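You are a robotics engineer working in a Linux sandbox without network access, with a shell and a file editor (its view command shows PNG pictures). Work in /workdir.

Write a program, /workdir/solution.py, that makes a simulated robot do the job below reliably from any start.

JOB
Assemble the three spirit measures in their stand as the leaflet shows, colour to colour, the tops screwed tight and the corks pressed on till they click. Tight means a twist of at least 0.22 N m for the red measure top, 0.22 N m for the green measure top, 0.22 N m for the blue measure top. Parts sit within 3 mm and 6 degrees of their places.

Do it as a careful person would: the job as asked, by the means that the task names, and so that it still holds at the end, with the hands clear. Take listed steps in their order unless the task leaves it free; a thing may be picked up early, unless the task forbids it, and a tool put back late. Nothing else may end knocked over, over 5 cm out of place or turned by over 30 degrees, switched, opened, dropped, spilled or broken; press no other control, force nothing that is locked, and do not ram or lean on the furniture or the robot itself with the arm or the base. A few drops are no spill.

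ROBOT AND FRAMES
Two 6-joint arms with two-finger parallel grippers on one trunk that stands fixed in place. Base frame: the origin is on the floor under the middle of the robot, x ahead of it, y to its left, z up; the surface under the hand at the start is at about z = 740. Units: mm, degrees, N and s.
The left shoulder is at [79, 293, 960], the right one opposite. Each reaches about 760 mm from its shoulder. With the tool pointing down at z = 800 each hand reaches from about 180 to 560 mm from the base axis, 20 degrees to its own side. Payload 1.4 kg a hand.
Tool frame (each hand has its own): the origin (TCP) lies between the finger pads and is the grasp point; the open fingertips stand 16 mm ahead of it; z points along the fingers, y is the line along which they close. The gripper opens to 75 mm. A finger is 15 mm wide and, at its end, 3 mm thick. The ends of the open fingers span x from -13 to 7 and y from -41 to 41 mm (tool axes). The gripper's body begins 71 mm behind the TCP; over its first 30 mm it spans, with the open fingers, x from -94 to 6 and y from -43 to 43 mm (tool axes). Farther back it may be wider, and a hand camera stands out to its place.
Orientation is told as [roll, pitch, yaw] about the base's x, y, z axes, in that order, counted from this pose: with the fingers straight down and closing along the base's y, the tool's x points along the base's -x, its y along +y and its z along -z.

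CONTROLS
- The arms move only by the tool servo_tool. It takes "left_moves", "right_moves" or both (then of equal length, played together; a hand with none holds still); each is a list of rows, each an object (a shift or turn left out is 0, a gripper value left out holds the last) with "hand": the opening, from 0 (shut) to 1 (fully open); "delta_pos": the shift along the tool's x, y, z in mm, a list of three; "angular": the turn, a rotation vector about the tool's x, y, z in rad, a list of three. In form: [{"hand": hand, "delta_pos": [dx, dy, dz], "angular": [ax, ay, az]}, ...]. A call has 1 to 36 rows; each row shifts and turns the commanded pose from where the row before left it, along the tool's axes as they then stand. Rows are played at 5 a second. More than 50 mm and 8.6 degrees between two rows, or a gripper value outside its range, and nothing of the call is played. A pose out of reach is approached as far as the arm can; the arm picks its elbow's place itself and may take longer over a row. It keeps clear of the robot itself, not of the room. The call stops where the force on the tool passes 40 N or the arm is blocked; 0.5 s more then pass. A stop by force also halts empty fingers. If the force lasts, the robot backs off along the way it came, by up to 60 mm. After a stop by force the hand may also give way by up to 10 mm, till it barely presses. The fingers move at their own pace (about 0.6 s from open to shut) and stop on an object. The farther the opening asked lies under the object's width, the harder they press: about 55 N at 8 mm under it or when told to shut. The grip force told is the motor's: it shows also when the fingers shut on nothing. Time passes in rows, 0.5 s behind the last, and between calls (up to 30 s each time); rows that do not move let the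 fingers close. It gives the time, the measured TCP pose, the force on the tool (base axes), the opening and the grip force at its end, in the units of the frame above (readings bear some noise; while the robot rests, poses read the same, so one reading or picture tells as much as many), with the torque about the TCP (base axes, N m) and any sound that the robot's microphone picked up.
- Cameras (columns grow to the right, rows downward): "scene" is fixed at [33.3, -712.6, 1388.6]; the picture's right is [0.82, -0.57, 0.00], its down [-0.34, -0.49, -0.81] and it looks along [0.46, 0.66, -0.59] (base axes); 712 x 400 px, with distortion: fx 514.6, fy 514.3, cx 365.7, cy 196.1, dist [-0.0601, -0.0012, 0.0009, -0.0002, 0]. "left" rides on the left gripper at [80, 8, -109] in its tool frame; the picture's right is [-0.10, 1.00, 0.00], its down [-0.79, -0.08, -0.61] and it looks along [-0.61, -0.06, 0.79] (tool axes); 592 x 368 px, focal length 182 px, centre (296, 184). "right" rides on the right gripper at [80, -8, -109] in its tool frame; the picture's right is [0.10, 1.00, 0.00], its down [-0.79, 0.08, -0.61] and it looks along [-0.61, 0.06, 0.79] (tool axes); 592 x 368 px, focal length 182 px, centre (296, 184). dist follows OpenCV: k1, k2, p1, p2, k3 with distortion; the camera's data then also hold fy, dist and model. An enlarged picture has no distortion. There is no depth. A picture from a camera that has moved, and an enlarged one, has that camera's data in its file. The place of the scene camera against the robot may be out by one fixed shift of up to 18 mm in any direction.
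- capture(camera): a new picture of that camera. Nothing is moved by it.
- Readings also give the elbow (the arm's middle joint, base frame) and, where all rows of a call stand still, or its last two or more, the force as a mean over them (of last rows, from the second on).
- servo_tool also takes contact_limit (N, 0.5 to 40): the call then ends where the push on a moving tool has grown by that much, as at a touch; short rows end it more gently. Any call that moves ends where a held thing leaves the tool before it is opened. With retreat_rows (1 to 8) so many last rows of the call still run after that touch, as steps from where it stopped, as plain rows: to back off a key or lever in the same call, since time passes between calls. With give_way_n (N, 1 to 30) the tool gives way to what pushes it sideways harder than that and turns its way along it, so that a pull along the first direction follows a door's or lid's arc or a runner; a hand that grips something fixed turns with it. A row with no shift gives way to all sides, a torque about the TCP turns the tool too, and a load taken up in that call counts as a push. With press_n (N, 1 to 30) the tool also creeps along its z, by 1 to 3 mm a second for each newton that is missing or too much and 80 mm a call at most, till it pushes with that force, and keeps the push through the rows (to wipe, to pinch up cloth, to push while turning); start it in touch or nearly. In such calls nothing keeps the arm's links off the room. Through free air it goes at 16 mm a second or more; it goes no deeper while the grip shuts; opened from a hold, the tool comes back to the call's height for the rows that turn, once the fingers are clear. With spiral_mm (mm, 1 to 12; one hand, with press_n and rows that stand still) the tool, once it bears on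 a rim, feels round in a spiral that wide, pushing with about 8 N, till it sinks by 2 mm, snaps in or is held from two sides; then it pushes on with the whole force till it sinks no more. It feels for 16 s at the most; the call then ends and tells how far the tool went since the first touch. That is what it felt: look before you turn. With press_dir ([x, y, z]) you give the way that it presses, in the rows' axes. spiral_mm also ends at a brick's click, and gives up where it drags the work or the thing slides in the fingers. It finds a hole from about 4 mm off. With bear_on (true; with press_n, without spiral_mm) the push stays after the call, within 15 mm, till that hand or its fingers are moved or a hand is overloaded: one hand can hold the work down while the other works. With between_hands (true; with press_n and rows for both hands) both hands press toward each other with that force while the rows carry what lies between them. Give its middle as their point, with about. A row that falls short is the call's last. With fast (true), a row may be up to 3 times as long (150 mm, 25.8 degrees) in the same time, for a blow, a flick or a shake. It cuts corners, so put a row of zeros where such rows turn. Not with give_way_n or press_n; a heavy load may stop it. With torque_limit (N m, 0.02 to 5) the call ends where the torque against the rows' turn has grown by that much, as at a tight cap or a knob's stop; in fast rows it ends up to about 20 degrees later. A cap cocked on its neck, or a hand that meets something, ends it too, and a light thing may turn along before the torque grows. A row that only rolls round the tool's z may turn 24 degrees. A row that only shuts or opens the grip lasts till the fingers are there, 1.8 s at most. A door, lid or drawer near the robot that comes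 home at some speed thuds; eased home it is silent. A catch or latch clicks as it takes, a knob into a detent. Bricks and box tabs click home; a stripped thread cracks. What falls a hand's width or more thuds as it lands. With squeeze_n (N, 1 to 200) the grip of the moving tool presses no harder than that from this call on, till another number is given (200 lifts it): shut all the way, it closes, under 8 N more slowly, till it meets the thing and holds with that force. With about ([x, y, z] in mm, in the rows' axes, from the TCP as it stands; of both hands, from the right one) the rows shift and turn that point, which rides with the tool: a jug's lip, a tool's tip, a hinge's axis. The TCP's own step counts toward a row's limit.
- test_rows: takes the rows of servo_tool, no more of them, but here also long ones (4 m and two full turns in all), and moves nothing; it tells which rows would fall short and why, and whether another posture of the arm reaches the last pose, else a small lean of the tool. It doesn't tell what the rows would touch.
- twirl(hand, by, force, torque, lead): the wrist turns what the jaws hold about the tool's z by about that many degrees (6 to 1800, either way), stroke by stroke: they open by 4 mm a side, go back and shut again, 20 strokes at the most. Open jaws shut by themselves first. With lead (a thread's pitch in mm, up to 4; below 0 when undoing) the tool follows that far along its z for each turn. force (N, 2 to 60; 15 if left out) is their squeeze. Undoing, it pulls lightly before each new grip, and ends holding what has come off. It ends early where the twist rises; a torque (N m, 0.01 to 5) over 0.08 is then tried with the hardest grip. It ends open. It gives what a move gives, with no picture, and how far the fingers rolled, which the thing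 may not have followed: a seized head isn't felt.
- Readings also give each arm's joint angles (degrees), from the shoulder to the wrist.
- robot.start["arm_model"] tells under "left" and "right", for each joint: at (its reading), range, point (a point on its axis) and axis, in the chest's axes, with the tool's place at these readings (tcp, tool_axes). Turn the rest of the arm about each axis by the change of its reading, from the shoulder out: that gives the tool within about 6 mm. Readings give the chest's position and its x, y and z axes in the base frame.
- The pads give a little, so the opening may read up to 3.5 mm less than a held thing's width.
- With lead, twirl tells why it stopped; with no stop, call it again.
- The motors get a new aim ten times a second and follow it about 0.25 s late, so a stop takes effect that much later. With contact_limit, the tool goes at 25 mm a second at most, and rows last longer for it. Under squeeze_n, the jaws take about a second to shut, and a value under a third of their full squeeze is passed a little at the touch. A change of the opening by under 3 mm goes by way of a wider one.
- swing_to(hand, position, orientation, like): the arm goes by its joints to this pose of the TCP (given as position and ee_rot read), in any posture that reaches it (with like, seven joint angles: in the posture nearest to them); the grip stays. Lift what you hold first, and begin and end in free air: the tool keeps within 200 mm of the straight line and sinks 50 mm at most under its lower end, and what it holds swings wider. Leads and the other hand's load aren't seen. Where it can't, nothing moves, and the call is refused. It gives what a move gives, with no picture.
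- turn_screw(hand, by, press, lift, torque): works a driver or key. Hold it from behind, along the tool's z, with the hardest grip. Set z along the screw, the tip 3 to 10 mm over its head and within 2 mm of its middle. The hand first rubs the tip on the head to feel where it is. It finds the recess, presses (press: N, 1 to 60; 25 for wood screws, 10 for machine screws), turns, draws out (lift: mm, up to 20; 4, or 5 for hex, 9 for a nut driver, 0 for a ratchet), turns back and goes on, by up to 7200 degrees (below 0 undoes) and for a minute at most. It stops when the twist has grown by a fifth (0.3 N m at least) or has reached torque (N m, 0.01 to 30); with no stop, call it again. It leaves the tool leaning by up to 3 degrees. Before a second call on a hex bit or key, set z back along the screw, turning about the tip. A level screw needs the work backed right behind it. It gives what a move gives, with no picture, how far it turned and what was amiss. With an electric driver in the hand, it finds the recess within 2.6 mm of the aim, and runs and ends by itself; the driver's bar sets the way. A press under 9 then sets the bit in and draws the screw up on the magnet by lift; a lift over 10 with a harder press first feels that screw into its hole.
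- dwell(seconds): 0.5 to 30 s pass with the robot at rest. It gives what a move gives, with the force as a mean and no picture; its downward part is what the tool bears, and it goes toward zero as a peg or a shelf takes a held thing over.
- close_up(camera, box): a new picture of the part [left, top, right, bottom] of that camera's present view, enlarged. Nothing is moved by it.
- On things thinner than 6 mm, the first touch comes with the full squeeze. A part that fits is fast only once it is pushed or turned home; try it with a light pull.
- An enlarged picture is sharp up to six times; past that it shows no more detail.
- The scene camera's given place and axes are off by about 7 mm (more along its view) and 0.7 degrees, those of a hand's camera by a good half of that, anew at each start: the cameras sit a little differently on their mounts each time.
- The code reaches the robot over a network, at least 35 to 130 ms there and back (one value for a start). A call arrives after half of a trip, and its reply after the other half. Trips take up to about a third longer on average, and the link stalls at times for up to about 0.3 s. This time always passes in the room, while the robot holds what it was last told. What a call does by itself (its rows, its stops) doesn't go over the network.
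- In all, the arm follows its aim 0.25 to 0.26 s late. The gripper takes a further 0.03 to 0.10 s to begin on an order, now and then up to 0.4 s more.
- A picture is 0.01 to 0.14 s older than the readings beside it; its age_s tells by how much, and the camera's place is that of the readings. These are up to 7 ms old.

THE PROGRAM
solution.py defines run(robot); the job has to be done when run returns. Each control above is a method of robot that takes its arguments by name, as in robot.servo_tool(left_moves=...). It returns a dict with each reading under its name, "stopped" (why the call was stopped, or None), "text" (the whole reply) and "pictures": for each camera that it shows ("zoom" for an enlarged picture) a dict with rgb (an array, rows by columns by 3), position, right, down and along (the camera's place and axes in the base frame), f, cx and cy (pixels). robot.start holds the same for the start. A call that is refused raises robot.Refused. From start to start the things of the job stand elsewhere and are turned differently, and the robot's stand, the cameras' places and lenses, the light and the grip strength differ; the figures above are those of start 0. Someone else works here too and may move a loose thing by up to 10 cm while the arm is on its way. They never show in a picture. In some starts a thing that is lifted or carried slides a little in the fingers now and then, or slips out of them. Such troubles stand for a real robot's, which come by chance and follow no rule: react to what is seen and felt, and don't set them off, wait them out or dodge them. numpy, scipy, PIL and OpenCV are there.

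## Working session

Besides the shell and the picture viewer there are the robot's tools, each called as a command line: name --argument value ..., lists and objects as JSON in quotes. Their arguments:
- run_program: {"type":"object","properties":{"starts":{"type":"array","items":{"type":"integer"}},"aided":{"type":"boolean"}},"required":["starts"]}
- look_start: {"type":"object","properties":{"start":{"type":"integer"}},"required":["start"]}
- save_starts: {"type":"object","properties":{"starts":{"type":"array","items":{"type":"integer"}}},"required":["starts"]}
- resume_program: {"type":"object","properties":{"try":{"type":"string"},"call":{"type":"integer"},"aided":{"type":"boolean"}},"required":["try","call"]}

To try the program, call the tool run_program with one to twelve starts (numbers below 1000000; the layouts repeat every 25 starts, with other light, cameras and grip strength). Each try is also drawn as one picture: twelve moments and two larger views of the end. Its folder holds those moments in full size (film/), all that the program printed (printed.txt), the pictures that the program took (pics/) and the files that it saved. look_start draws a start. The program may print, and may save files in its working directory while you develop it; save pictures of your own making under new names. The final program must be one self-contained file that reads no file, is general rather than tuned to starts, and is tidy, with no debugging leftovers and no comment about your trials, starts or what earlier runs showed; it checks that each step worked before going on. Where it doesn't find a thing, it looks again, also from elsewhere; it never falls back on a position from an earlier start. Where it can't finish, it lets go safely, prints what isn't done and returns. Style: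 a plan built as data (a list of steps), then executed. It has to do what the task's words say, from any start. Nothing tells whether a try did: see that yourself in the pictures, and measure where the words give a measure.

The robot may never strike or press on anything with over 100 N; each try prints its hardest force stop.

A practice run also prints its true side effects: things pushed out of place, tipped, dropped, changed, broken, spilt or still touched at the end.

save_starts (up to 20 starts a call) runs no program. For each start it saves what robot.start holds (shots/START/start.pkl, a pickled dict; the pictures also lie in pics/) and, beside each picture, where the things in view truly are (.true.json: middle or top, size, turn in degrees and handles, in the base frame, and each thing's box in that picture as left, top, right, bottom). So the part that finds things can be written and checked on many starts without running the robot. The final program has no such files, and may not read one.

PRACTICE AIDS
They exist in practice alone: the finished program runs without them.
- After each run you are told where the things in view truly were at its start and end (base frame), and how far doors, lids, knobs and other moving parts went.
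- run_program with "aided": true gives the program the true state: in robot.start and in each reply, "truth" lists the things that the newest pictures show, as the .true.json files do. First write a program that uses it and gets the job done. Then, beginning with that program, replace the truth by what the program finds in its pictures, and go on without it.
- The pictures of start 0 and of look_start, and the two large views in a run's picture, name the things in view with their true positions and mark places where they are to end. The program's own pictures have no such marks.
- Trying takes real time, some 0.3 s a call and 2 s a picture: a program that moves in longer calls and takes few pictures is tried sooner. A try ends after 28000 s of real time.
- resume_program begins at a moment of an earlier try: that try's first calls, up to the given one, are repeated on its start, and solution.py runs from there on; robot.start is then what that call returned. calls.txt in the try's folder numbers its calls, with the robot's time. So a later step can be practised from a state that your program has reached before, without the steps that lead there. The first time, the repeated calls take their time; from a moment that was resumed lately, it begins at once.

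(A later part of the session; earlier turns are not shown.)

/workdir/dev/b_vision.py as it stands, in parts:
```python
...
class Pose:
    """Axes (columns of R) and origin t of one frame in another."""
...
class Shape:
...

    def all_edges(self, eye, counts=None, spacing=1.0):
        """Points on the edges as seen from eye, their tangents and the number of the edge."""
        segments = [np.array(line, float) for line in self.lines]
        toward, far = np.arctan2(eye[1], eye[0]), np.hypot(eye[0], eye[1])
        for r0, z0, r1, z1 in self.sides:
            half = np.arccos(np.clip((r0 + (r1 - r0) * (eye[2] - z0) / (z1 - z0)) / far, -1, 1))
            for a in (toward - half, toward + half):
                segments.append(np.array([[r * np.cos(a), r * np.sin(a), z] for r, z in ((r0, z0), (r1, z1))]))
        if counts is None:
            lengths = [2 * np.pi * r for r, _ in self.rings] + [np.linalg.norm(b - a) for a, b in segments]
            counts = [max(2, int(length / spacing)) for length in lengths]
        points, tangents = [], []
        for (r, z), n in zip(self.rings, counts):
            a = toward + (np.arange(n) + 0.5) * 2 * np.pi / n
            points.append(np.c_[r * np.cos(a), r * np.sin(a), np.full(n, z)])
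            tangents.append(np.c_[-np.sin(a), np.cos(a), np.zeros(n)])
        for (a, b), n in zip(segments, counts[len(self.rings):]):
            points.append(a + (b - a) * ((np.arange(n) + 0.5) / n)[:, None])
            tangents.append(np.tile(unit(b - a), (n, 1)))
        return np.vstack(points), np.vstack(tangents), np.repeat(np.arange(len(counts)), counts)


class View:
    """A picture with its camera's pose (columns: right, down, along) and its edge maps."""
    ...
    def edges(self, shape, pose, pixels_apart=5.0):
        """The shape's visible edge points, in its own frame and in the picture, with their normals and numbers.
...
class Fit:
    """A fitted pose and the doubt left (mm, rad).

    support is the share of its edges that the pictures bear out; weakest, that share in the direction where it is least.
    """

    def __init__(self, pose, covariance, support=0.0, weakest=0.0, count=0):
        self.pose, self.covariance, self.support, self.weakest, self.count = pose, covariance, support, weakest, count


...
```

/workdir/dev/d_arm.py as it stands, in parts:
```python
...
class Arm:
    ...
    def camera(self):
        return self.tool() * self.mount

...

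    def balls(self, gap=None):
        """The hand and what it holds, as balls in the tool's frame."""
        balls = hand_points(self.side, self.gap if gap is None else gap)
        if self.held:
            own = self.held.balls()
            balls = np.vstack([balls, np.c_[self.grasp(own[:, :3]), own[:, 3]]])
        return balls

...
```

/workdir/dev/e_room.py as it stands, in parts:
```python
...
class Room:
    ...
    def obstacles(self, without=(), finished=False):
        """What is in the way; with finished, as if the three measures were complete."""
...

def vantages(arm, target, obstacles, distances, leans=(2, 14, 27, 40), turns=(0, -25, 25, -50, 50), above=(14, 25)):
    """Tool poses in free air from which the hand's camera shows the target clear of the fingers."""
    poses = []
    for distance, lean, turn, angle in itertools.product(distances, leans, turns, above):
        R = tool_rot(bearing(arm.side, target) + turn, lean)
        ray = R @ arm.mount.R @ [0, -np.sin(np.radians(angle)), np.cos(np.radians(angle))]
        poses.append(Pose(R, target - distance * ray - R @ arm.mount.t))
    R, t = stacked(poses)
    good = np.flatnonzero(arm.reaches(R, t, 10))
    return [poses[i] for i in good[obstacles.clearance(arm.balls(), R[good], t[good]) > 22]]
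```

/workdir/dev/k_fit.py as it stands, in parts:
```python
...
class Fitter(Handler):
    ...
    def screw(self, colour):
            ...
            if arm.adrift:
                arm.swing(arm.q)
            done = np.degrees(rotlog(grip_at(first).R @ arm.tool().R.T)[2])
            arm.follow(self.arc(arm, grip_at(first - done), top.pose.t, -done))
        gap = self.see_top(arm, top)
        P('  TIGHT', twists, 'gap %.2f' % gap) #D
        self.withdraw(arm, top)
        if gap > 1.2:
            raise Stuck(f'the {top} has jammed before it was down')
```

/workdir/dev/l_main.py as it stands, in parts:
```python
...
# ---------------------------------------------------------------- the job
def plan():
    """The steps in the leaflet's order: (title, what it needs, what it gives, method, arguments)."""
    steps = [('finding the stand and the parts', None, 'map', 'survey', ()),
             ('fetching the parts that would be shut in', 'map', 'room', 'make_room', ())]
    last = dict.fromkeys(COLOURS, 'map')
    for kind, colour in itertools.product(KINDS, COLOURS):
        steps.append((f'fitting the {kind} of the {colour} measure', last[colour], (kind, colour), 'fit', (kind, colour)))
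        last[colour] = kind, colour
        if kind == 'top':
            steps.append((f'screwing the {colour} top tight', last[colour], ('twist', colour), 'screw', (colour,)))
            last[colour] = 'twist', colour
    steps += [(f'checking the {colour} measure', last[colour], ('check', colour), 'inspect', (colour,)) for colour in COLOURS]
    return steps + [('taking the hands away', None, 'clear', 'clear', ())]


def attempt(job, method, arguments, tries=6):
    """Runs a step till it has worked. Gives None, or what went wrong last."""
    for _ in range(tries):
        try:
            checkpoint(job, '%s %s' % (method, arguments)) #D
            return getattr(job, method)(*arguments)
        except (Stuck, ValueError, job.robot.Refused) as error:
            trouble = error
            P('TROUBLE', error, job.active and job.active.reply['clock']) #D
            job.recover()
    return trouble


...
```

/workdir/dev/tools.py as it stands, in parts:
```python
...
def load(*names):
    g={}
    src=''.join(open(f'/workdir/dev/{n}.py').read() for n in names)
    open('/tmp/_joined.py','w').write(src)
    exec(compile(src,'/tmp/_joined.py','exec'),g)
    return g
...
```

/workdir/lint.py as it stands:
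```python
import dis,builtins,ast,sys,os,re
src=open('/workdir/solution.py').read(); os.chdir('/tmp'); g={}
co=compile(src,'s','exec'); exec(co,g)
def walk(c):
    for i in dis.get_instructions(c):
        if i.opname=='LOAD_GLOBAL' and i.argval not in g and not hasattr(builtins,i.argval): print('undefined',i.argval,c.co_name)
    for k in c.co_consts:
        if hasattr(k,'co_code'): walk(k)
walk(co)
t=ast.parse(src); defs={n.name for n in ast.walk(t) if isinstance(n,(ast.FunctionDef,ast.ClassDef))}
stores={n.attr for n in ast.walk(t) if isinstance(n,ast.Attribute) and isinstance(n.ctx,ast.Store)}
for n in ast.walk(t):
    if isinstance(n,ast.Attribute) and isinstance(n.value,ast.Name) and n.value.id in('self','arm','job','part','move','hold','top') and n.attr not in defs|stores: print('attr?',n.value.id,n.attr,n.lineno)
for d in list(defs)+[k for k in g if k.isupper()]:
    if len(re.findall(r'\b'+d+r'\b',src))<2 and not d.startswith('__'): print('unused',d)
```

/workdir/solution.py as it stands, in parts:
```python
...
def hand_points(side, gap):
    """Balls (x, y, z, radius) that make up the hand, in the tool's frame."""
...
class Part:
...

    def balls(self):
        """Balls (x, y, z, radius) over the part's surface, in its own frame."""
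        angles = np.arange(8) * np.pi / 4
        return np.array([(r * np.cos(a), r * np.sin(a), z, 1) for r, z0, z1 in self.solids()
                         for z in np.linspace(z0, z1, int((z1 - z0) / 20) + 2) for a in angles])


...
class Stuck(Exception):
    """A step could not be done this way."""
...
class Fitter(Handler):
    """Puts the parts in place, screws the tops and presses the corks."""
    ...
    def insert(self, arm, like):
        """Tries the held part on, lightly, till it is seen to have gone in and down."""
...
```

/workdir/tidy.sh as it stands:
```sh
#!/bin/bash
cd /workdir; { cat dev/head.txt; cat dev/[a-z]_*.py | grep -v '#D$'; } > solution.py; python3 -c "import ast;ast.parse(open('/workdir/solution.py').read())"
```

```bash
cd /workdir; python3 - <<'E'
import ast,re
src=open('solution.py').read(); t=ast.parse(src)
for f in ast.walk(t):
    if isinstance(f,ast.FunctionDef):
        st={n.id for n in ast.walk(f) if isinstance(n,ast.Name) and isinstance(n.ctx,ast.Store)}|{a.arg for a in f.args.args}
        ld={n.id for n in ast.walk(f) if isinstance(n,ast.Name) and isinstance(n.ctx,ast.Load)}
        u=st-ld-{'_','self'}
        if u: print('unused local',f.name,u)
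S={n.attr for n in ast.walk(t) if isinstance(n,ast.Attribute) and isinstance(n.ctx,ast.Store)}
L={n.attr for n in ast.walk(t) if isinstance(n,ast.Attribute) and isinstance(n.ctx,ast.Load)}
print('attrs never read',S-L)
# default args never passed
for f in ast.walk(t):
    if isinstance(f,ast.FunctionDef) and f.args.defaults:
        names=[a.arg for a in f.args.args]; off=1 if names[0]=='self' else 0
        calls=[c for c in ast.walk(t) if isinstance(c,ast.Call) and getattr(c.func,'attr',getattr(c.func,'id',None))==f.name]
        for i in range(len(names)-len(f.args.defaults),len(names)):
            if f.name!='__init__' and not any(len(c.args)>i-off or any(k.arg in (names[i],None) for k in c.keywords) or any(isinstance(a,ast.Starred) for a in c.args) for c in calls): print('default never set',f.name,names[i])
print(re.findall(r'open\(|pickle|truth|start \d|trial|debug',src))
E
cp solution.py old/final1.py
```

```text
attrs never read set()
default never set vantages turns
default never set attempt tries
default never set all_edges counts
default never set balls gap
[]
```

```bash
cd /workdir; grep -n "all_edges" dev/*.py; python3 - <<'E'
def sub(p,a,b):
    s=open(p).read(); assert s.count(a)==1,(p,a,s.count(a)); open(p,'w').write(s.replace(a,b))
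sub('dev/b_vision.py',"def all_edges(self, eye, counts=None, spacing=1.0):","def all_edges(self, eye, spacing):")
sub('dev/b_vision.py','''        if counts is None:
            lengths = [2 * np.pi * r for r, _ in self.rings] + [np.linalg.norm(b - a) for a, b in segments]
            counts = [max(2, int(length / spacing)) for length in lengths]
''','''        lengths = [2 * np.pi * r for r, _ in self.rings] + [np.linalg.norm(b - a) for a, b in segments]
        counts = [max(2, int(length / spacing)) for length in lengths]
''')
sub('dev/d_arm.py',"def balls(self, gap=None):","def balls(self):")
sub('dev/d_arm.py',"hand_points(self.side, self.gap if gap is None else gap)","hand_points(self.side, self.gap)")
sub('dev/e_room.py',"leans=(2, 14, 27, 40), turns=(0, -25, 25, -50, 50), above=(14, 25)):","leans, above=(14, 25)):")
sub('dev/e_room.py',"itertools.product(distances, leans, turns, above)","itertools.product(distances, leans, (0, -25, 25, -50, 50), above)")
sub('dev/l_main.py',"def attempt(job, method, arguments, tries=6):","def attempt(job, method, arguments):")
sub('dev/l_main.py',"for _ in range(tries):","for _ in range(TRIES):")
sub('dev/l_main.py',"the job\ndef plan():","the job\nTRIES = 6      # of each step\n\n\ndef plan():")
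E
grep -n "vantages(" dev/*.py; ./tidy.sh; python3 lint.py; cp solution.py old/final1.py; tail -50 solution.py; python3 - <<'E'
import sys; sys.path.insert(0,'/workdir')
import solution as S, pickle, numpy as np
class R: pass
r=R(); r.start=pickle.load(open('/workdir/shots/0/start.pkl','rb'))
j=S.Fitter(r); a=j.arms['left']
print(len(S.vantages(a,np.array([545.,0,740]),j.room.obstacles(),(360,420),(2,14))), a.balls().shape)
v=S.View(r.start['pictures']['left']['rgb'],a.camera(),181.5,296,184)
print(len(v.edges(S.STAND,S.Pose(t=[550,0,740]))[0]))
E
```

```text
dev/b_vision.py:90:    def all_edges(self, eye, counts=None, spacing=1.0):
dev/b_vision.py:184:        points, tangents, which = shape.all_edges(eye, spacing=pixels_apart / self.scale(pose.t))
dev/tools.py:46:            eye=pose.inv()(v.pose.t); A,_,wh=sh.all_edges(eye,spacing=5/v.scale(pose.t)); cnt=np.bincount(wh).tolist()
dev/tools.py:55:                Jd.append((((make(E,ex).all_edges(eye,cnt)[0]-A)[idx]@pose.R.T)*sl).sum(1)/0.01)
dev/e_room.py:137:def vantages(arm, target, obstacles, distances, leans, above=(14, 25)):
dev/i_job.py:51:        poses = vantages(arm, points.mean(0), self.room.obstacles(), distances, leans, above=(15, 25, 35))
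dev/i_job.py:79:            poses = vantages(arm, stand.t, self.room.obstacles(), (240, 290, 340, 400), (2, 14, 27, 40, 50))
        if up:
            arm.move(up, 50)

    def clear(self):
        """Sets down what is still held, and takes the hands away."""
        self.free_hands()
        if self.active:
            self.go(self.active, parking(self.active.side))


# ---------------------------------------------------------------- the job
TRIES = 6      # of each step


def plan():
    """The steps in the leaflet's order: (title, what it needs, what it gives, method, arguments)."""
    steps = [('finding the stand and the parts', None, 'map', 'survey', ()),
             ('fetching the parts that would be shut in', 'map', 'room', 'make_room', ())]
    last = dict.fromkeys(COLOURS, 'map')
    for kind, colour in itertools.product(KINDS, COLOURS):
        steps.append((f'fitting the {kind} of the {colour} measure', last[colour], (kind, colour), 'fit', (kind, colour)))
        last[colour] = kind, colour
        if kind == 'top':
            steps.append((f'screwing the {colour} top tight', last[colour], ('twist', colour), 'screw', (colour,)))
            last[colour] = 'twist', colour
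    steps += [(f'checking the {colour} measure', last[colour], ('check', colour), 'inspect', (colour,)) for colour in COLOURS]
    return steps + [('taking the hands away', None, 'clear', 'clear', ())]


def attempt(job, method, arguments):
    """Runs a step till it has worked. Gives None, or what went wrong last."""
    for _ in range(TRIES):
        try:
            return getattr(job, method)(*arguments)
        except (Stuck, ValueError, job.robot.Refused) as error:
            trouble = error
            job.recover()
    return trouble


def run(robot):
    job, steps, done = Fitter(robot), plan(), {None}
    for title, needs, gives, method, arguments in steps:
        trouble = attempt(job, method, arguments) if needs in done else 'an earlier step failed'
        if trouble:
            print(f'Not done: {title} ({trouble}).')
        else:
            done.add(gives)
    if all(('check', colour) in done for colour in COLOURS):
        print('The three measures are assembled.')
6 (199, 4)
259
```

```bash
cd /workdir; python3 - <<'E'
def sub(p,a,b):
    s=open(p).read(); assert s.count(a)==1,(p,a,s.count(a)); open(p,'w').write(s.replace(a,b))
sub('dev/k_fit.py',"""            raise Stuck(f'the {top} has jammed before it was down')
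""","""            raise Stuck(f'the {top} has jammed before it was down')
        print(f'The {top} is screwed down with {max(twists):.2f} N m.')
""")
E
./tidy.sh; python3 lint.py; cp solution.py old/final1.py; head -5 runs/031_start26/calls.txt | cut -c1-300; df -h /workdir | tail -1
```

```text
1 1.0 s swing_to
2 1.9 s swing_to
3 6.6 s servo_tool
4 7.3 s swing_to
5 7.4 s close_up
/dev/vda        252G  9.3G   72G  12% /
```

run_program --starts '[12,17,25,29,32,34,39,20,21,22,23,24]'

```text
start 12: the program ran to its end; ended at 2130 s after 1433 calls; force stops 0; side effects: none; picture: runs/032_start12/film.png
truly, at the start (base frame, mm): red measure body middle [536.0, 465.0, 781.0], turned -67.0 degrees; valve spool middle [493.0, 231.0, 750.0], turned 91.0 degrees; short sight glass middle [659.0, 162.0, 758.0], turned 65.0 degrees; green measure body middle [446.0, 369.0, 788.0], turned 166.0 degrees; valve spool middle [541.0, -204.0, 750.0], turned -49.0 degrees; medium sight glass middle [281.0, 174.0, 764.0], turned 5.0 degrees; blue measure body middle [548.0, 307.0, 797.0], turned -152.0 degrees; valve spool middle [619.0, -179.0, 750.0], turned -12.0 degrees; tall sight glass middle [374.0, 291.0, 774.0], turned -102.0 degrees; red measure top middle [507.0, -325.0, 757.0], turned -129.0 degrees; red collared cork middle [428.0, -118.0, 754.0], turned 9.0 degrees; green measure top middle [383.0, 23.0, 757.0], turned 112.0 degrees; green collared cork middle [748.0, -410.0, 754.0], turned -30.0 degrees; blue measure top middle [668.0, -313.0, 757.0], turned -147.0 degrees; blue collared cork middle [346.0, -339.0, 754.0], turned -116.0 degrees; pink pane middle [424.0, -728.0, 750.0], turned -54.0 degrees
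truly, at the end (base frame, mm): red measure body middle [550.0, 155.0, 789.0], turned -92.0 degrees; valve spool middle [550.0, 155.0, 803.0], turned 126.0 degrees; short sight glass middle [549.0, 155.0, 806.0], turned 70.0 degrees; green measure body middle [550.0, 60.0, 796.0], turned 88.0 degrees; valve spool middle [550.0, 60.0, 803.0], turned -36.0 degrees; medium sight glass middle [550.0, 61.0, 812.0], turned 26.0 degrees; blue measure body middle [550.0, -35.0, 805.0], turned -92.0 degrees; valve spool middle [550.0, -34.0, 803.0], turned 1.0 degrees; tall sight glass middle [550.0, -35.0, 822.0], turned -142.0 degrees; red measure top middle [550.0, 155.0, 841.0], turned -46.0 degrees; red collared cork middle [550.0, 155.0, 852.0], turned 47.0 degrees; green measure top middle [550.0, 60.0, 854.0], turned 111.0 degrees; green collared cork middle [550.0, 60.0, 865.0], turned 30.0 degrees; blue measure top middle [550.0, -35.0, 873.0], turned -134.0 degrees; blue collared cork middle [550.0, -35.0, 884.0], turned -55.0 degrees; pink pane middle [424.0, -728.0, 750.0], turned -54.0 degrees
The red top is screwed down with 0.43 N m.
The green top is screwed down with 0.50 N m.
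The blue top is screwed down with 0.42 N m.
The three measures are assembled.

start 17: the program ran to its end; ended at 2114 s after 1375 calls; force stops 0; side effects: none; picture: runs/032_start17/film.png
truly, at the start (base frame, mm): red measure body middle [391.0, 487.0, 781.0], turned 44.0 degrees; valve spool middle [420.0, -106.0, 750.0], turned -147.0 degrees; short sight glass middle [588.0, 448.0, 758.0], turned 147.0 degrees; green measure body middle [527.0, 364.0, 788.0], turned -56.0 degrees; valve spool middle [452.0, -286.0, 750.0], turned 154.0 degrees; medium sight glass middle [342.0, 71.0, 764.0], turned 32.0 degrees; blue measure body middle [574.0, 227.0, 797.0], turned 22.0 degrees; valve spool middle [490.0, 222.0, 750.0], turned 51.0 degrees; tall sight glass middle [431.0, 239.0, 774.0], turned 114.0 degrees; red measure top middle [588.0, -398.0, 757.0], turned -14.0 degrees; red collared cork middle [361.0, -439.0, 754.0], turned 36.0 degrees; green measure top middle [246.0, -147.0, 757.0], turned -36.0 degrees; green collared cork middle [437.0, -56.0, 754.0], turned -1.0 degrees; blue measure top middle [398.0, -187.0, 757.0], turned 164.0 degrees; blue collared cork middle [538.0, -325.0, 754.0], turned 29.0 degrees; pink pane middle [424.0, -778.0, 750.0], turned -54.0 degrees
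truly, at the end (base frame, mm): red measure body middle [550.0, 105.0, 789.0], turned 89.0 degrees; valve spool middle [550.0, 9.0, 803.0], turned -180.0 degrees; short sight glass middle [550.0, 104.0, 806.0], turned 108.0 degrees; green measure body middle [550.0, 10.0, 796.0], turned -92.0 degrees; valve spool middle [550.0, -84.0, 803.0], turned 174.0 degrees; medium sight glass middle [550.0, 10.0, 812.0], turned 39.0 degrees; blue measure body middle [550.0, -85.0, 805.0], turned -92.0 degrees; valve spool middle [550.0, 105.0, 803.0], turned 71.0 degrees; tall sight glass middle [550.0, -84.0, 822.0], turned 86.0 degrees; red measure top middle [550.0, 105.0, 841.0], turned -3.0 degrees; red collared cork middle [550.0, 105.0, 852.0], turned 88.0 degrees; green measure top middle [550.0, 10.0, 854.0], turned 73.0 degrees; green collared cork middle [550.0, 10.0, 865.0], turned 14.0 degrees; blue measure top middle [550.0, -85.0, 873.0], turned 161.0 degrees; blue collared cork middle [550.0, -85.0, 884.0], turned 51.0 degrees; pink pane middle [424.0, -778.0, 750.0], turned -54.0 degrees
The red top is screwed down with 0.55 N m.
The green top is screwed down with 0.49 N m.
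The blue top is screwed down with 0.58 N m.
The three measures are assembled.

start 25: the program ran to its end; ended at 2092 s after 1346 calls; force stops 0; side effects: none; picture: runs/032_start25/film.png
truly, at the start (base frame, mm): red measure body middle [551.0, 147.0, 781.0], turned 62.0 degrees; valve spool middle [398.0, -37.0, 750.0], turned -161.0 degrees; short sight glass middle [299.0, 213.0, 758.0], turned 167.0 degrees; green measure body middle [444.0, 307.0, 788.0], turned 127.0 degrees; valve spool middle [434.0, 190.0, 750.0], turned 124.0 degrees; medium sight glass middle [321.0, -67.0, 764.0], turned -39.0 degrees; blue measure body middle [592.0, 253.0, 797.0], turned -84.0 degrees; valve spool middle [634.0, 13.0, 750.0], turned -103.0 degrees; red measure top middle [507.0, -350.0, 757.0], turned 80.0 degrees; red collared cork middle [673.0, -212.0, 754.0], turned 45.0 degrees; green measure top middle [583.0, -461.0, 757.0], turned 41.0 degrees; green collared cork middle [622.0, -297.0, 754.0], turned 148.0 degrees; blue measure top middle [396.0, -251.0, 757.0], turned -26.0 degrees; blue collared cork middle [274.0, -191.0, 754.0], turned -133.0 degrees
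truly, at the end (base frame, mm): red measure body middle [550.0, -46.0, 789.0], turned 88.0 degrees; valve spool middle [550.0, -140.0, 803.0], turned 161.0 degrees; short sight glass middle [549.0, -46.0, 806.0], turned 108.0 degrees; green measure body middle [550.0, -140.0, 796.0], turned 88.0 degrees; valve spool middle [550.0, -46.0, 803.0], turned 121.0 degrees; medium sight glass middle [550.0, -140.0, 812.0], turned -79.0 degrees; blue measure body middle [550.0, -235.0, 805.0], turned -92.0 degrees; valve spool middle [550.0, -235.0, 803.0], turned -103.0 degrees; tall sight glass middle [550.0, -235.0, 822.0], turned 10.0 degrees; red measure top middle [550.0, -46.0, 841.0], turned -177.0 degrees; red collared cork middle [550.0, -46.0, 852.0], turned 32.0 degrees; green measure top middle [550.0, -140.0, 854.0], turned 59.0 degrees; green collared cork middle [550.0, -140.0, 865.0], turned 172.0 degrees; blue measure top middle [550.0, -235.0, 873.0], turned -40.0 degrees; blue collared cork middle [550.0, -235.0, 884.0], turned 172.0 degrees; scrap tray middle [510.0, 715.0, 753.0], turned -90.0 degrees
The red top is screwed down with 0.66 N m.
The green top is screwed down with 0.87 N m.
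The blue top is screwed down with 0.46 N m.
The three measures are assembled.

start 29: the program ran to its end; ended at 2190 s after 1453 calls; force stops 0; side effects: none; picture: runs/032_start29/film.png
truly, at the start (base frame, mm): red measure body middle [627.0, 93.0, 781.0], turned 127.0 degrees; valve spool middle [669.0, -15.0, 750.0], turned 59.0 degrees; short sight glass middle [615.0, 223.0, 758.0], turned -180.0 degrees; green measure body middle [483.0, 394.0, 788.0], turned 130.0 degrees; valve spool middle [471.0, 46.0, 750.0], turned 142.0 degrees; medium sight glass middle [301.0, -99.0, 764.0], turned 23.0 degrees; blue measure body middle [400.0, 239.0, 797.0], turned 144.0 degrees; valve spool middle [628.0, -87.0, 750.0], turned -165.0 degrees; tall sight glass middle [460.0, 152.0, 774.0], turned 61.0 degrees; red measure top middle [501.0, -331.0, 757.0], turned 9.0 degrees; red collared cork middle [737.0, -369.0, 754.0], turned -118.0 degrees; green measure top middle [444.0, -521.0, 757.0], turned -130.0 degrees; green collared cork middle [364.0, -114.0, 754.0], turned 5.0 degrees; blue measure top middle [601.0, -446.0, 757.0], turned 156.0 degrees; blue collared cork middle [355.0, -217.0, 754.0], turned 151.0 degrees
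truly, at the end (base frame, mm): red measure body middle [550.0, 5.0, 789.0], turned 88.0 degrees; valve spool middle [550.0, -90.0, 803.0], turned 65.0 degrees; short sight glass middle [550.0, 5.0, 806.0], turned 154.0 degrees; green measure body middle [550.0, -90.0, 796.0], turned 88.0 degrees; valve spool middle [549.0, 5.0, 803.0], turned 107.0 degrees; medium sight glass middle [550.0, -90.0, 812.0], turned -93.0 degrees; blue measure body middle [550.0, -185.0, 805.0], turned 88.0 degrees; valve spool middle [551.0, -185.0, 803.0], turned -168.0 degrees; tall sight glass middle [550.0, -185.0, 822.0], turned 21.0 degrees; red measure top middle [550.0, 5.0, 841.0], turned 9.0 degrees; red collared cork middle [550.0, 5.0, 852.0], turned -88.0 degrees; green measure top middle [550.0, -90.0, 854.0], turned -110.0 degrees; green collared cork middle [550.0, -90.0, 865.0], turned -3.0 degrees; blue measure top middle [550.0, -185.0, 873.0], turned -177.0 degrees; blue collared cork middle [550.0, -185.0, 884.0], turned 150.0 degrees
The red top is screwed down with 0.55 N m.
The green top is screwed down with 0.42 N m.
The blue top is screwed down with 0.54 N m.
The three measures are assembled.

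start 32: the program ran to its end; ended at 2370 s after 1577 calls; force stops 0; side effects: none; picture: runs/032_start32/film.png
truly, at the start (base frame, mm): red measure body middle [398.0, 134.0, 781.0], turned 102.0 degrees; valve spool middle [503.0, 194.0, 750.0], turned 23.0 degrees; short sight glass middle [459.0, -48.0, 758.0], turned -45.0 degrees; green measure body middle [761.0, 261.0, 788.0], turned -165.0 degrees; valve spool middle [446.0, -167.0, 750.0], turned 136.0 degrees; medium sight glass middle [383.0, -71.0, 764.0], turned -114.0 degrees; blue measure body middle [580.0, 166.0, 797.0], turned 171.0 degrees; valve spool middle [667.0, -216.0, 750.0], turned -79.0 degrees; tall sight glass middle [568.0, 293.0, 774.0], turned -82.0 degrees; red measure top middle [482.0, -525.0, 757.0], turned 178.0 degrees; red collared cork middle [386.0, -233.0, 754.0], turned 116.0 degrees; green measure top middle [544.0, -337.0, 757.0], turned 4.0 degrees; green collared cork middle [614.0, -142.0, 754.0], turned -82.0 degrees; blue measure top middle [460.0, -266.0, 757.0], turned -67.0 degrees; blue collared cork middle [603.0, -22.0, 754.0], turned 135.0 degrees; pink pane middle [424.0, -878.0, 750.0], turned -54.0 degrees
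truly, at the end (base frame, mm): red measure body middle [550.0, 5.0, 789.0], turned 88.0 degrees; valve spool middle [551.0, 5.0, 803.0], turned 6.0 degrees; short sight glass middle [550.0, 4.0, 806.0], turned -69.0 degrees; green measure body middle [550.0, -89.0, 796.0], turned 89.0 degrees; valve spool middle [549.0, -89.0, 803.0], turned 134.0 degrees; medium sight glass middle [550.0, -90.0, 812.0], turned -146.0 degrees; blue measure body middle [550.0, -185.0, 805.0], turned 88.0 degrees; valve spool middle [551.0, -185.0, 803.0], turned -73.0 degrees; tall sight glass middle [550.0, -185.0, 822.0], turned -145.0 degrees; red measure top middle [550.0, 5.0, 841.0], turned -174.0 degrees; red collared cork middle [550.0, 5.0, 852.0], turned 132.0 degrees; green measure top middle [550.0, -89.0, 854.0], turned -16.0 degrees; green collared cork middle [550.0, -89.0, 865.0], turned -58.0 degrees; blue measure top middle [550.0, -185.0, 873.0], turned -75.0 degrees; blue collared cork middle [550.0, -185.0, 884.0], turned 44.0 degrees; scrap tray middle [510.0, 765.0, 753.0], turned -90.0 degrees
The red top is screwed down with 0.57 N m.
The green top is screwed down with 0.51 N m.
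The blue top is screwed down with 0.43 N m.
The three measures are assembled.

start 34: the program ran to its end; ended at 2421 s after 1529 calls; force stops 0; side effects: none; picture: runs/032_start34/film.png
truly, at the start (base frame, mm): red measure body middle [472.0, 236.0, 781.0], turned 111.0 degrees; valve spool middle [392.0, 136.0, 750.0], turned -88.0 degrees; short sight glass middle [457.0, 495.0, 758.0], turned -41.0 degrees; green measure body middle [555.0, 417.0, 788.0], turned -17.0 degrees; valve spool middle [333.0, -233.0, 750.0], turned -11.0 degrees; medium sight glass middle [431.0, 344.0, 764.0], turned 123.0 degrees; blue measure body middle [432.0, -8.0, 797.0], turned 27.0 degrees; valve spool middle [617.0, 93.0, 750.0], turned 119.0 degrees; tall sight glass middle [571.0, 216.0, 774.0], turned 1.0 degrees; red measure top middle [661.0, -382.0, 757.0], turned 168.0 degrees; red collared cork middle [382.0, -153.0, 754.0], turned 145.0 degrees; green measure top middle [250.0, -312.0, 757.0], turned -43.0 degrees; green collared cork middle [421.0, -245.0, 754.0], turned 91.0 degrees; blue measure top middle [631.0, -98.0, 757.0], turned -178.0 degrees; blue collared cork middle [541.0, -279.0, 754.0], turned -172.0 degrees
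truly, at the end (base frame, mm): red measure body middle [550.0, 105.0, 789.0], turned 88.0 degrees; valve spool middle [550.0, 106.0, 803.0], turned -87.0 degrees; short sight glass middle [550.0, 106.0, 806.0], turned -101.0 degrees; green measure body middle [550.0, 10.0, 796.0], turned -92.0 degrees; valve spool middle [550.0, -84.0, 803.0], turned -2.0 degrees; medium sight glass middle [550.0, 11.0, 812.0], turned 77.0 degrees; blue measure body middle [550.0, -84.0, 805.0], turned 88.0 degrees; valve spool middle [550.0, 10.0, 803.0], turned 39.0 degrees; tall sight glass middle [550.0, -84.0, 822.0], turned -53.0 degrees; red measure top middle [550.0, 105.0, 841.0], turned -145.0 degrees; red collared cork middle [550.0, 105.0, 852.0], turned 178.0 degrees; green measure top middle [550.0, 10.0, 854.0], turned -5.0 degrees; green collared cork middle [550.0, 10.0, 865.0], turned 108.0 degrees; blue measure top middle [550.0, -84.0, 873.0], turned 174.0 degrees; blue collared cork middle [550.0, -84.0, 884.0], turned -146.0 degrees; pink pane middle [424.0, -778.0, 750.0], turned -54.0 degrees
The red top is screwed down with 0.49 N m.
The green top is screwed down with 0.47 N m.
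The blue top is screwed down with 0.46 N m.
The three measures are assembled.

start 39: the program ran to its end; ended at 2205 s after 1479 calls; force stops 0; side effects: none; picture: runs/032_start39/film.png
truly, at the start (base frame, mm): red measure body middle [484.0, 319.0, 781.0], turned 166.0 degrees; valve spool middle [451.0, -57.0, 750.0], turned -58.0 degrees; short sight glass middle [283.0, 134.0, 758.0], turned 99.0 degrees; green measure body middle [576.0, 319.0, 788.0], turned -46.0 degrees; valve spool middle [245.0, 285.0, 750.0], turned 11.0 degrees; medium sight glass middle [632.0, 170.0, 764.0], turned -102.0 degrees; blue measure body middle [369.0, 29.0, 797.0], turned 94.0 degrees; valve spool middle [400.0, -275.0, 750.0], turned 173.0 degrees; tall sight glass middle [564.0, 224.0, 774.0], turned -169.0 degrees; red measure top middle [372.0, -425.0, 757.0], turned 106.0 degrees; red collared cork middle [629.0, -124.0, 754.0], turned 102.0 degrees; green measure top middle [382.0, -115.0, 757.0], turned 142.0 degrees; green collared cork middle [597.0, -378.0, 754.0], turned -159.0 degrees; blue measure top middle [645.0, -8.0, 757.0], turned -151.0 degrees; blue collared cork middle [454.0, -359.0, 754.0], turned -97.0 degrees
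truly, at the end (base frame, mm): red measure body middle [550.0, 105.0, 789.0], turned 88.0 degrees; valve spool middle [550.0, 9.0, 803.0], turned -48.0 degrees; short sight glass middle [550.0, 105.0, 806.0], turned 133.0 degrees; green measure body middle [550.0, 10.0, 796.0], turned -92.0 degrees; valve spool middle [549.0, 105.0, 803.0], turned 58.0 degrees; medium sight glass middle [550.0, 10.0, 812.0], turned -61.0 degrees; blue measure body middle [550.0, -84.0, 805.0], turned 88.0 degrees; valve spool middle [550.0, -84.0, 803.0], turned -168.0 degrees; tall sight glass middle [550.0, -85.0, 822.0], turned 165.0 degrees; red measure top middle [550.0, 105.0, 841.0], turned 124.0 degrees; red collared cork middle [550.0, 105.0, 852.0], turned 72.0 degrees; green measure top middle [550.0, 10.0, 854.0], turned 142.0 degrees; green collared cork middle [550.0, 10.0, 865.0], turned -123.0 degrees; blue measure top middle [550.0, -84.0, 873.0], turned -156.0 degrees; blue collared cork middle [550.0, -84.0, 884.0], turned -69.0 degrees; pink pane middle [424.0, -778.0, 750.0], turned -54.0 degrees
The red top is screwed down with 0.58 N m.
The green top is screwed down with 0.56 N m.
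The blue top is screwed down with 0.47 N m.
The three measures are assembled.

start 20: the program ran to its end; ended at 2141 s after 1430 calls; force stops 0; side effects: none; picture: runs/032_start20/film.png
truly, at the start (base frame, mm): red measure body middle [646.0, 165.0, 781.0], turned -153.0 degrees; valve spool middle [474.0, 184.0, 750.0], turned 164.0 degrees; short sight glass middle [358.0, 291.0, 758.0], turned 48.0 degrees; green measure body middle [519.0, 309.0, 788.0], turned 26.0 degrees; valve spool middle [474.0, -363.0, 750.0], turned -124.0 degrees; medium sight glass middle [422.0, 64.0, 764.0], turned -25.0 degrees; blue measure body middle [239.0, 128.0, 797.0], turned 10.0 degrees; valve spool middle [437.0, -281.0, 750.0], turned -100.0 degrees; tall sight glass middle [360.0, 421.0, 774.0], turned 6.0 degrees; red measure top middle [564.0, -464.0, 757.0], turned 176.0 degrees; red collared cork middle [627.0, -171.0, 754.0], turned 72.0 degrees; green measure top middle [310.0, -108.0, 757.0], turned 42.0 degrees; green collared cork middle [500.0, -253.0, 754.0], turned -4.0 degrees; blue measure top middle [478.0, -530.0, 757.0], turned 81.0 degrees; blue collared cork middle [628.0, -93.0, 754.0], turned 160.0 degrees
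truly, at the end (base frame, mm): red measure body middle [550.0, 55.0, 789.0], turned -92.0 degrees; valve spool middle [549.0, 54.0, 803.0], turned 131.0 degrees; short sight glass middle [550.0, 54.0, 806.0], turned 6.0 degrees; green measure body middle [550.0, -40.0, 796.0], turned -92.0 degrees; valve spool middle [550.0, -40.0, 803.0], turned -98.0 degrees; medium sight glass middle [550.0, -41.0, 812.0], turned -58.0 degrees; blue measure body middle [550.0, -135.0, 805.0], turned -92.0 degrees; valve spool middle [550.0, -134.0, 803.0], turned -87.0 degrees; tall sight glass middle [550.0, -134.0, 822.0], turned -85.0 degrees; red measure top middle [550.0, 55.0, 841.0], turned -154.0 degrees; red collared cork middle [550.0, 55.0, 852.0], turned 50.0 degrees; green measure top middle [550.0, -40.0, 854.0], turned 28.0 degrees; green collared cork middle [550.0, -40.0, 865.0], turned -12.0 degrees; blue measure top middle [550.0, -135.0, 873.0], turned 105.0 degrees; blue collared cork middle [550.0, -135.0, 884.0], turned 175.0 degrees
The red top is screwed down with 0.49 N m.
The green top is screwed down with 0.42 N m.
The blue top is screwed down with 0.44 N m.
The three measures are assembled.

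start 21: the program ran to its end; ended at 2298 s after 1453 calls; force stops 0; side effects: none; picture: runs/032_start21/film.png
truly, at the start (base frame, mm): red measure body middle [635.0, -27.0, 781.0], turned -128.0 degrees; valve spool middle [410.0, 371.0, 750.0], turned 154.0 degrees; short sight glass middle [382.0, 291.0, 758.0], turned -12.0 degrees; green measure body middle [552.0, 403.0, 788.0], turned 80.0 degrees; valve spool middle [398.0, 126.0, 750.0], turned 127.0 degrees; medium sight glass middle [809.0, 343.0, 764.0], turned 37.0 degrees; blue measure body middle [299.0, 88.0, 797.0], turned -170.0 degrees; valve spool middle [450.0, -80.0, 750.0], turned 168.0 degrees; tall sight glass middle [515.0, 197.0, 774.0], turned 15.0 degrees; red measure top middle [448.0, -299.0, 757.0], turned -32.0 degrees; red collared cork middle [311.0, -409.0, 754.0], turned -89.0 degrees; green measure top middle [364.0, -119.0, 757.0], turned -93.0 degrees; green collared cork middle [514.0, -480.0, 754.0], turned 6.0 degrees; blue measure top middle [651.0, -288.0, 757.0], turned 160.0 degrees; blue collared cork middle [557.0, -298.0, 754.0], turned -79.0 degrees
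truly, at the end (base frame, mm): red measure body middle [550.0, 55.0, 789.0], turned -92.0 degrees; valve spool middle [549.0, 55.0, 803.0], turned 123.0 degrees; short sight glass middle [550.0, 55.0, 806.0], turned -46.0 degrees; green measure body middle [550.0, -40.0, 796.0], turned 88.0 degrees; valve spool middle [550.0, -40.0, 803.0], turned 94.0 degrees; medium sight glass middle [550.0, -40.0, 812.0], turned -35.0 degrees; blue measure body middle [550.0, -135.0, 805.0], turned 89.0 degrees; valve spool middle [550.0, -135.0, 803.0], turned 152.0 degrees; tall sight glass middle [550.0, -135.0, 822.0], turned -57.0 degrees; red measure top middle [550.0, 55.0, 841.0], turned -5.0 degrees; red collared cork middle [550.0, 55.0, 852.0], turned -5.0 degrees; green measure top middle [550.0, -40.0, 854.0], turned -141.0 degrees; green collared cork middle [550.0, -40.0, 865.0], turned 59.0 degrees; blue measure top middle [550.0, -135.0, 873.0], turned 168.0 degrees; blue collared cork middle [550.0, -135.0, 884.0], turned -62.0 degrees
The red top is screwed down with 0.55 N m.
The green top is screwed down with 0.50 N m.
The blue top is screwed down with 0.82 N m.
The three measures are assembled.

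start 22: the program ran to its end; ended at 2319 s after 1541 calls; force stops 0; side effects: none; picture: runs/032_start22/film.png
truly, at the start (base frame, mm): red measure body middle [356.0, 81.0, 781.0], turned 90.0 degrees; valve spool middle [408.0, 263.0, 750.0], turned -67.0 degrees; short sight glass middle [617.0, 90.0, 758.0], turned 165.0 degrees; green measure body middle [534.0, 300.0, 788.0], turned 36.0 degrees; valve spool middle [640.0, -258.0, 750.0], turned 34.0 degrees; medium sight glass middle [717.0, 157.0, 764.0], turned -126.0 degrees; blue measure body middle [544.0, 179.0, 797.0], turned 158.0 degrees; valve spool middle [318.0, -31.0, 750.0], turned 83.0 degrees; tall sight glass middle [685.0, 363.0, 774.0], turned -103.0 degrees; red measure top middle [636.0, -528.0, 757.0], turned 58.0 degrees; red collared cork middle [544.0, -496.0, 754.0], turned 112.0 degrees; green measure top middle [416.0, -267.0, 757.0], turned 31.0 degrees; green collared cork middle [432.0, -410.0, 754.0], turned -155.0 degrees; blue measure top middle [421.0, -103.0, 757.0], turned -91.0 degrees; blue collared cork middle [650.0, -164.0, 754.0], turned 51.0 degrees
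truly, at the end (base frame, mm): red measure body middle [550.0, 5.0, 789.0], turned 88.0 degrees; valve spool middle [550.0, 6.0, 803.0], turned -95.0 degrees; short sight glass middle [550.0, 5.0, 806.0], turned 140.0 degrees; green measure body middle [550.0, -91.0, 796.0], turned -91.0 degrees; valve spool middle [550.0, -185.0, 803.0], turned 79.0 degrees; medium sight glass middle [550.0, -90.0, 812.0], turned 171.0 degrees; blue measure body middle [550.0, -185.0, 805.0], turned 88.0 degrees; valve spool middle [550.0, -91.0, 803.0], turned 57.0 degrees; tall sight glass middle [550.0, -185.0, 822.0], turned -166.0 degrees; red measure top middle [550.0, 5.0, 841.0], turned 90.0 degrees; red collared cork middle [550.0, 5.0, 852.0], turned 162.0 degrees; green measure top middle [550.0, -91.0, 854.0], turned 66.0 degrees; green collared cork middle [550.0, -91.0, 865.0], turned -113.0 degrees; blue measure top middle [550.0, -185.0, 873.0], turned -113.0 degrees; blue collared cork middle [550.0, -185.0, 884.0], turned -4.0 degrees
The red top is screwed down with 0.46 N m.
The green top is screwed down with 0.71 N m.
The blue top is screwed down with 0.47 N m.
The three measures are assembled.

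start 23: the program ran to its end; ended at 2397 s after 1595 calls; force stops 0; side effects: none; picture: runs/032_start23/film.png
truly, at the start (base frame, mm): red measure body middle [355.0, -172.0, 781.0], turned -134.0 degrees; valve spool middle [663.0, 6.0, 750.0], turned -106.0 degrees; short sight glass middle [540.0, 279.0, 758.0], turned 169.0 degrees; green measure body middle [716.0, 280.0, 788.0], turned -69.0 degrees; valve spool middle [636.0, 119.0, 750.0], turned -58.0 degrees; medium sight glass middle [756.0, 165.0, 764.0], turned 95.0 degrees; blue measure body middle [448.0, 258.0, 797.0], turned 117.0 degrees; valve spool middle [677.0, -146.0, 750.0], turned 96.0 degrees; tall sight glass middle [528.0, 139.0, 774.0], turned -45.0 degrees; red measure top middle [322.0, -268.0, 757.0], turned 77.0 degrees; red collared cork middle [325.0, -369.0, 754.0], turned 175.0 degrees; green measure top middle [506.0, -527.0, 757.0], turned 33.0 degrees; green collared cork middle [456.0, -595.0, 754.0], turned -75.0 degrees; blue measure top middle [510.0, -396.0, 757.0], turned -119.0 degrees; blue collared cork middle [335.0, -88.0, 754.0], turned 144.0 degrees; scrap tray middle [510.0, 715.0, 753.0], turned -90.0 degrees
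truly, at the end (base frame, mm): red measure body middle [550.0, -45.0, 789.0], turned -92.0 degrees; valve spool middle [550.0, -140.0, 803.0], turned -153.0 degrees; short sight glass middle [550.0, -45.0, 806.0], turned 137.0 degrees; green measure body middle [550.0, -140.0, 796.0], turned -92.0 degrees; medium sight glass middle [550.0, -140.0, 812.0], turned 32.0 degrees; blue measure body middle [550.0, -235.0, 805.0], turned 88.0 degrees; valve spool middle [550.0, -235.0, 803.0], turned 93.0 degrees; tall sight glass middle [550.0, -235.0, 822.0], turned -93.0 degrees; red measure top middle [550.0, -45.0, 841.0], turned 53.0 degrees; red collared cork middle [550.0, -45.0, 852.0], turned -104.0 degrees; green measure top middle [550.0, -140.0, 854.0], turned 44.0 degrees; green collared cork middle [550.0, -140.0, 865.0], turned -25.0 degrees; blue measure top middle [550.0, -235.0, 873.0], turned -107.0 degrees; blue collared cork middle [550.0, -235.0, 884.0], turned 112.0 degrees; scrap tray middle [510.0, 715.0, 753.0], turned -90.0 degrees; cracked roller middle [350.0, 850.0, 748.0], turned 90.0 degrees
The red top is screwed down with 0.53 N m.
The green top is screwed down with 0.43 N m.
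The blue top is screwed down with 0.47 N m.
The three measures are assembled.

start 24: the program ran to its end; ended at 2267 s after 1517 calls; force stops 0; side effects: none; picture: runs/032_start24/film.png
truly, at the start (base frame, mm): red measure body middle [438.0, 273.0, 781.0], turned -36.0 degrees; valve spool middle [374.0, 62.0, 750.0], turned 56.0 degrees; short sight glass middle [591.0, 288.0, 758.0], turned -129.0 degrees; green measure body middle [487.0, 138.0, 788.0], turned -154.0 degrees; valve spool middle [518.0, -263.0, 750.0], turned -134.0 degrees; medium sight glass middle [684.0, 145.0, 764.0], turned -76.0 degrees; blue measure body middle [533.0, 501.0, 797.0], turned -86.0 degrees; valve spool middle [346.0, -299.0, 750.0], turned 9.0 degrees; tall sight glass middle [474.0, 410.0, 774.0], turned 3.0 degrees; red measure top middle [430.0, -338.0, 757.0], turned 60.0 degrees; red collared cork middle [317.0, -365.0, 754.0], turned -45.0 degrees; green measure top middle [413.0, -79.0, 757.0], turned 15.0 degrees; green collared cork middle [593.0, -495.0, 754.0], turned -37.0 degrees; blue measure top middle [618.0, -44.0, 757.0], turned 41.0 degrees; blue collared cork middle [518.0, -370.0, 754.0], turned 150.0 degrees; scrap tray middle [510.0, 815.0, 753.0], turned -90.0 degrees
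truly, at the end (base frame, mm): red measure body middle [550.0, 55.0, 789.0], turned -92.0 degrees; valve spool middle [550.0, 54.0, 803.0], turned 62.0 degrees; short sight glass middle [550.0, 54.0, 806.0], turned -161.0 degrees; green measure body middle [550.0, -40.0, 796.0], turned -92.0 degrees; valve spool middle [550.0, -135.0, 803.0], turned -130.0 degrees; medium sight glass middle [550.0, -40.0, 812.0], turned -91.0 degrees; blue measure body middle [550.0, -135.0, 805.0], turned -92.0 degrees; valve spool middle [550.0, -40.0, 803.0], turned 7.0 degrees; tall sight glass middle [550.0, -135.0, 822.0], turned -82.0 degrees; red measure top middle [550.0, 55.0, 841.0], turned 59.0 degrees; red collared cork middle [550.0, 55.0, 852.0], turned 53.0 degrees; green measure top middle [550.0, -40.0, 854.0], turned -17.0 degrees; green collared cork middle [550.0, -40.0, 865.0], turned 15.0 degrees; blue measure top middle [550.0, -135.0, 873.0], turned 40.0 degrees; blue collared cork middle [550.0, -135.0, 884.0], turned 173.0 degrees; pink pane middle [424.0, -828.0, 750.0], turned -54.0 degrees
The red top is screwed down with 0.47 N m.
The green top is screwed down with 0.74 N m.
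The blue top is screwed down with 0.46 N m.
The three measures are assembled.
```

```bash
cd /workdir; cmp solution.py old/final1.py && echo same; ls runs/032_start23 runs/032_start23/film; ls runs/032_start23/pics | wc -l; ls runs/032_start23/pics | tail -8; cat runs/032_start23/printed.txt; for s in 12 17 25 29 32 34 39 20 21 22 23 24; do echo "$s: $(awk '{ $1="";$2="";$3=""; print}' runs/032_start$s/calls.txt | sort | uniq -c | tr -s ' ' | tr '\n' ';')"; done
```

```text
same
runs/032_start23:
calls.txt
film
film.png
pics
printed.txt
solution.py

runs/032_start23/film:
00_0s.png
01_45s.png
02_132s.png
03_218s.png
04_337s.png
05_642s.png
06_796s.png
07_1095s.png
08_1352s.png
09_1667s.png
10_2273s.png
11_2397s.png
1008
967_zoom.json
967_zoom.png
968_zoom.json
968_zoom.png
987_zoom.json
987_zoom.png
988_zoom.json
988_zoom.png
The red top is screwed down with 0.53 N m.
The green top is screwed down with 0.43 N m.
The blue top is screwed down with 0.47 N m.
The three measures are assembled.
12:  470 close_up; 868 servo_tool; 95 swing_to;
17:  464 close_up; 822 servo_tool; 89 swing_to;
25:  436 close_up; 821 servo_tool; 89 swing_to;
29:  485 close_up; 869 servo_tool; 99 swing_to;
32:  474 close_up; 1000 servo_tool; 103 swing_to;
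34:  500 close_up; 920 servo_tool; 109 swing_to;
39:  472 close_up; 916 servo_tool; 91 swing_to;
20:  457 close_up; 877 servo_tool; 96 swing_to;
21:  463 close_up; 894 servo_tool; 96 swing_to;
22:  496 close_up; 925 servo_tool; 120 swing_to;
23:  501 close_up; 996 servo_tool; 98 swing_to;
24:  489 close_up; 918 servo_tool; 110 swing_to;
```

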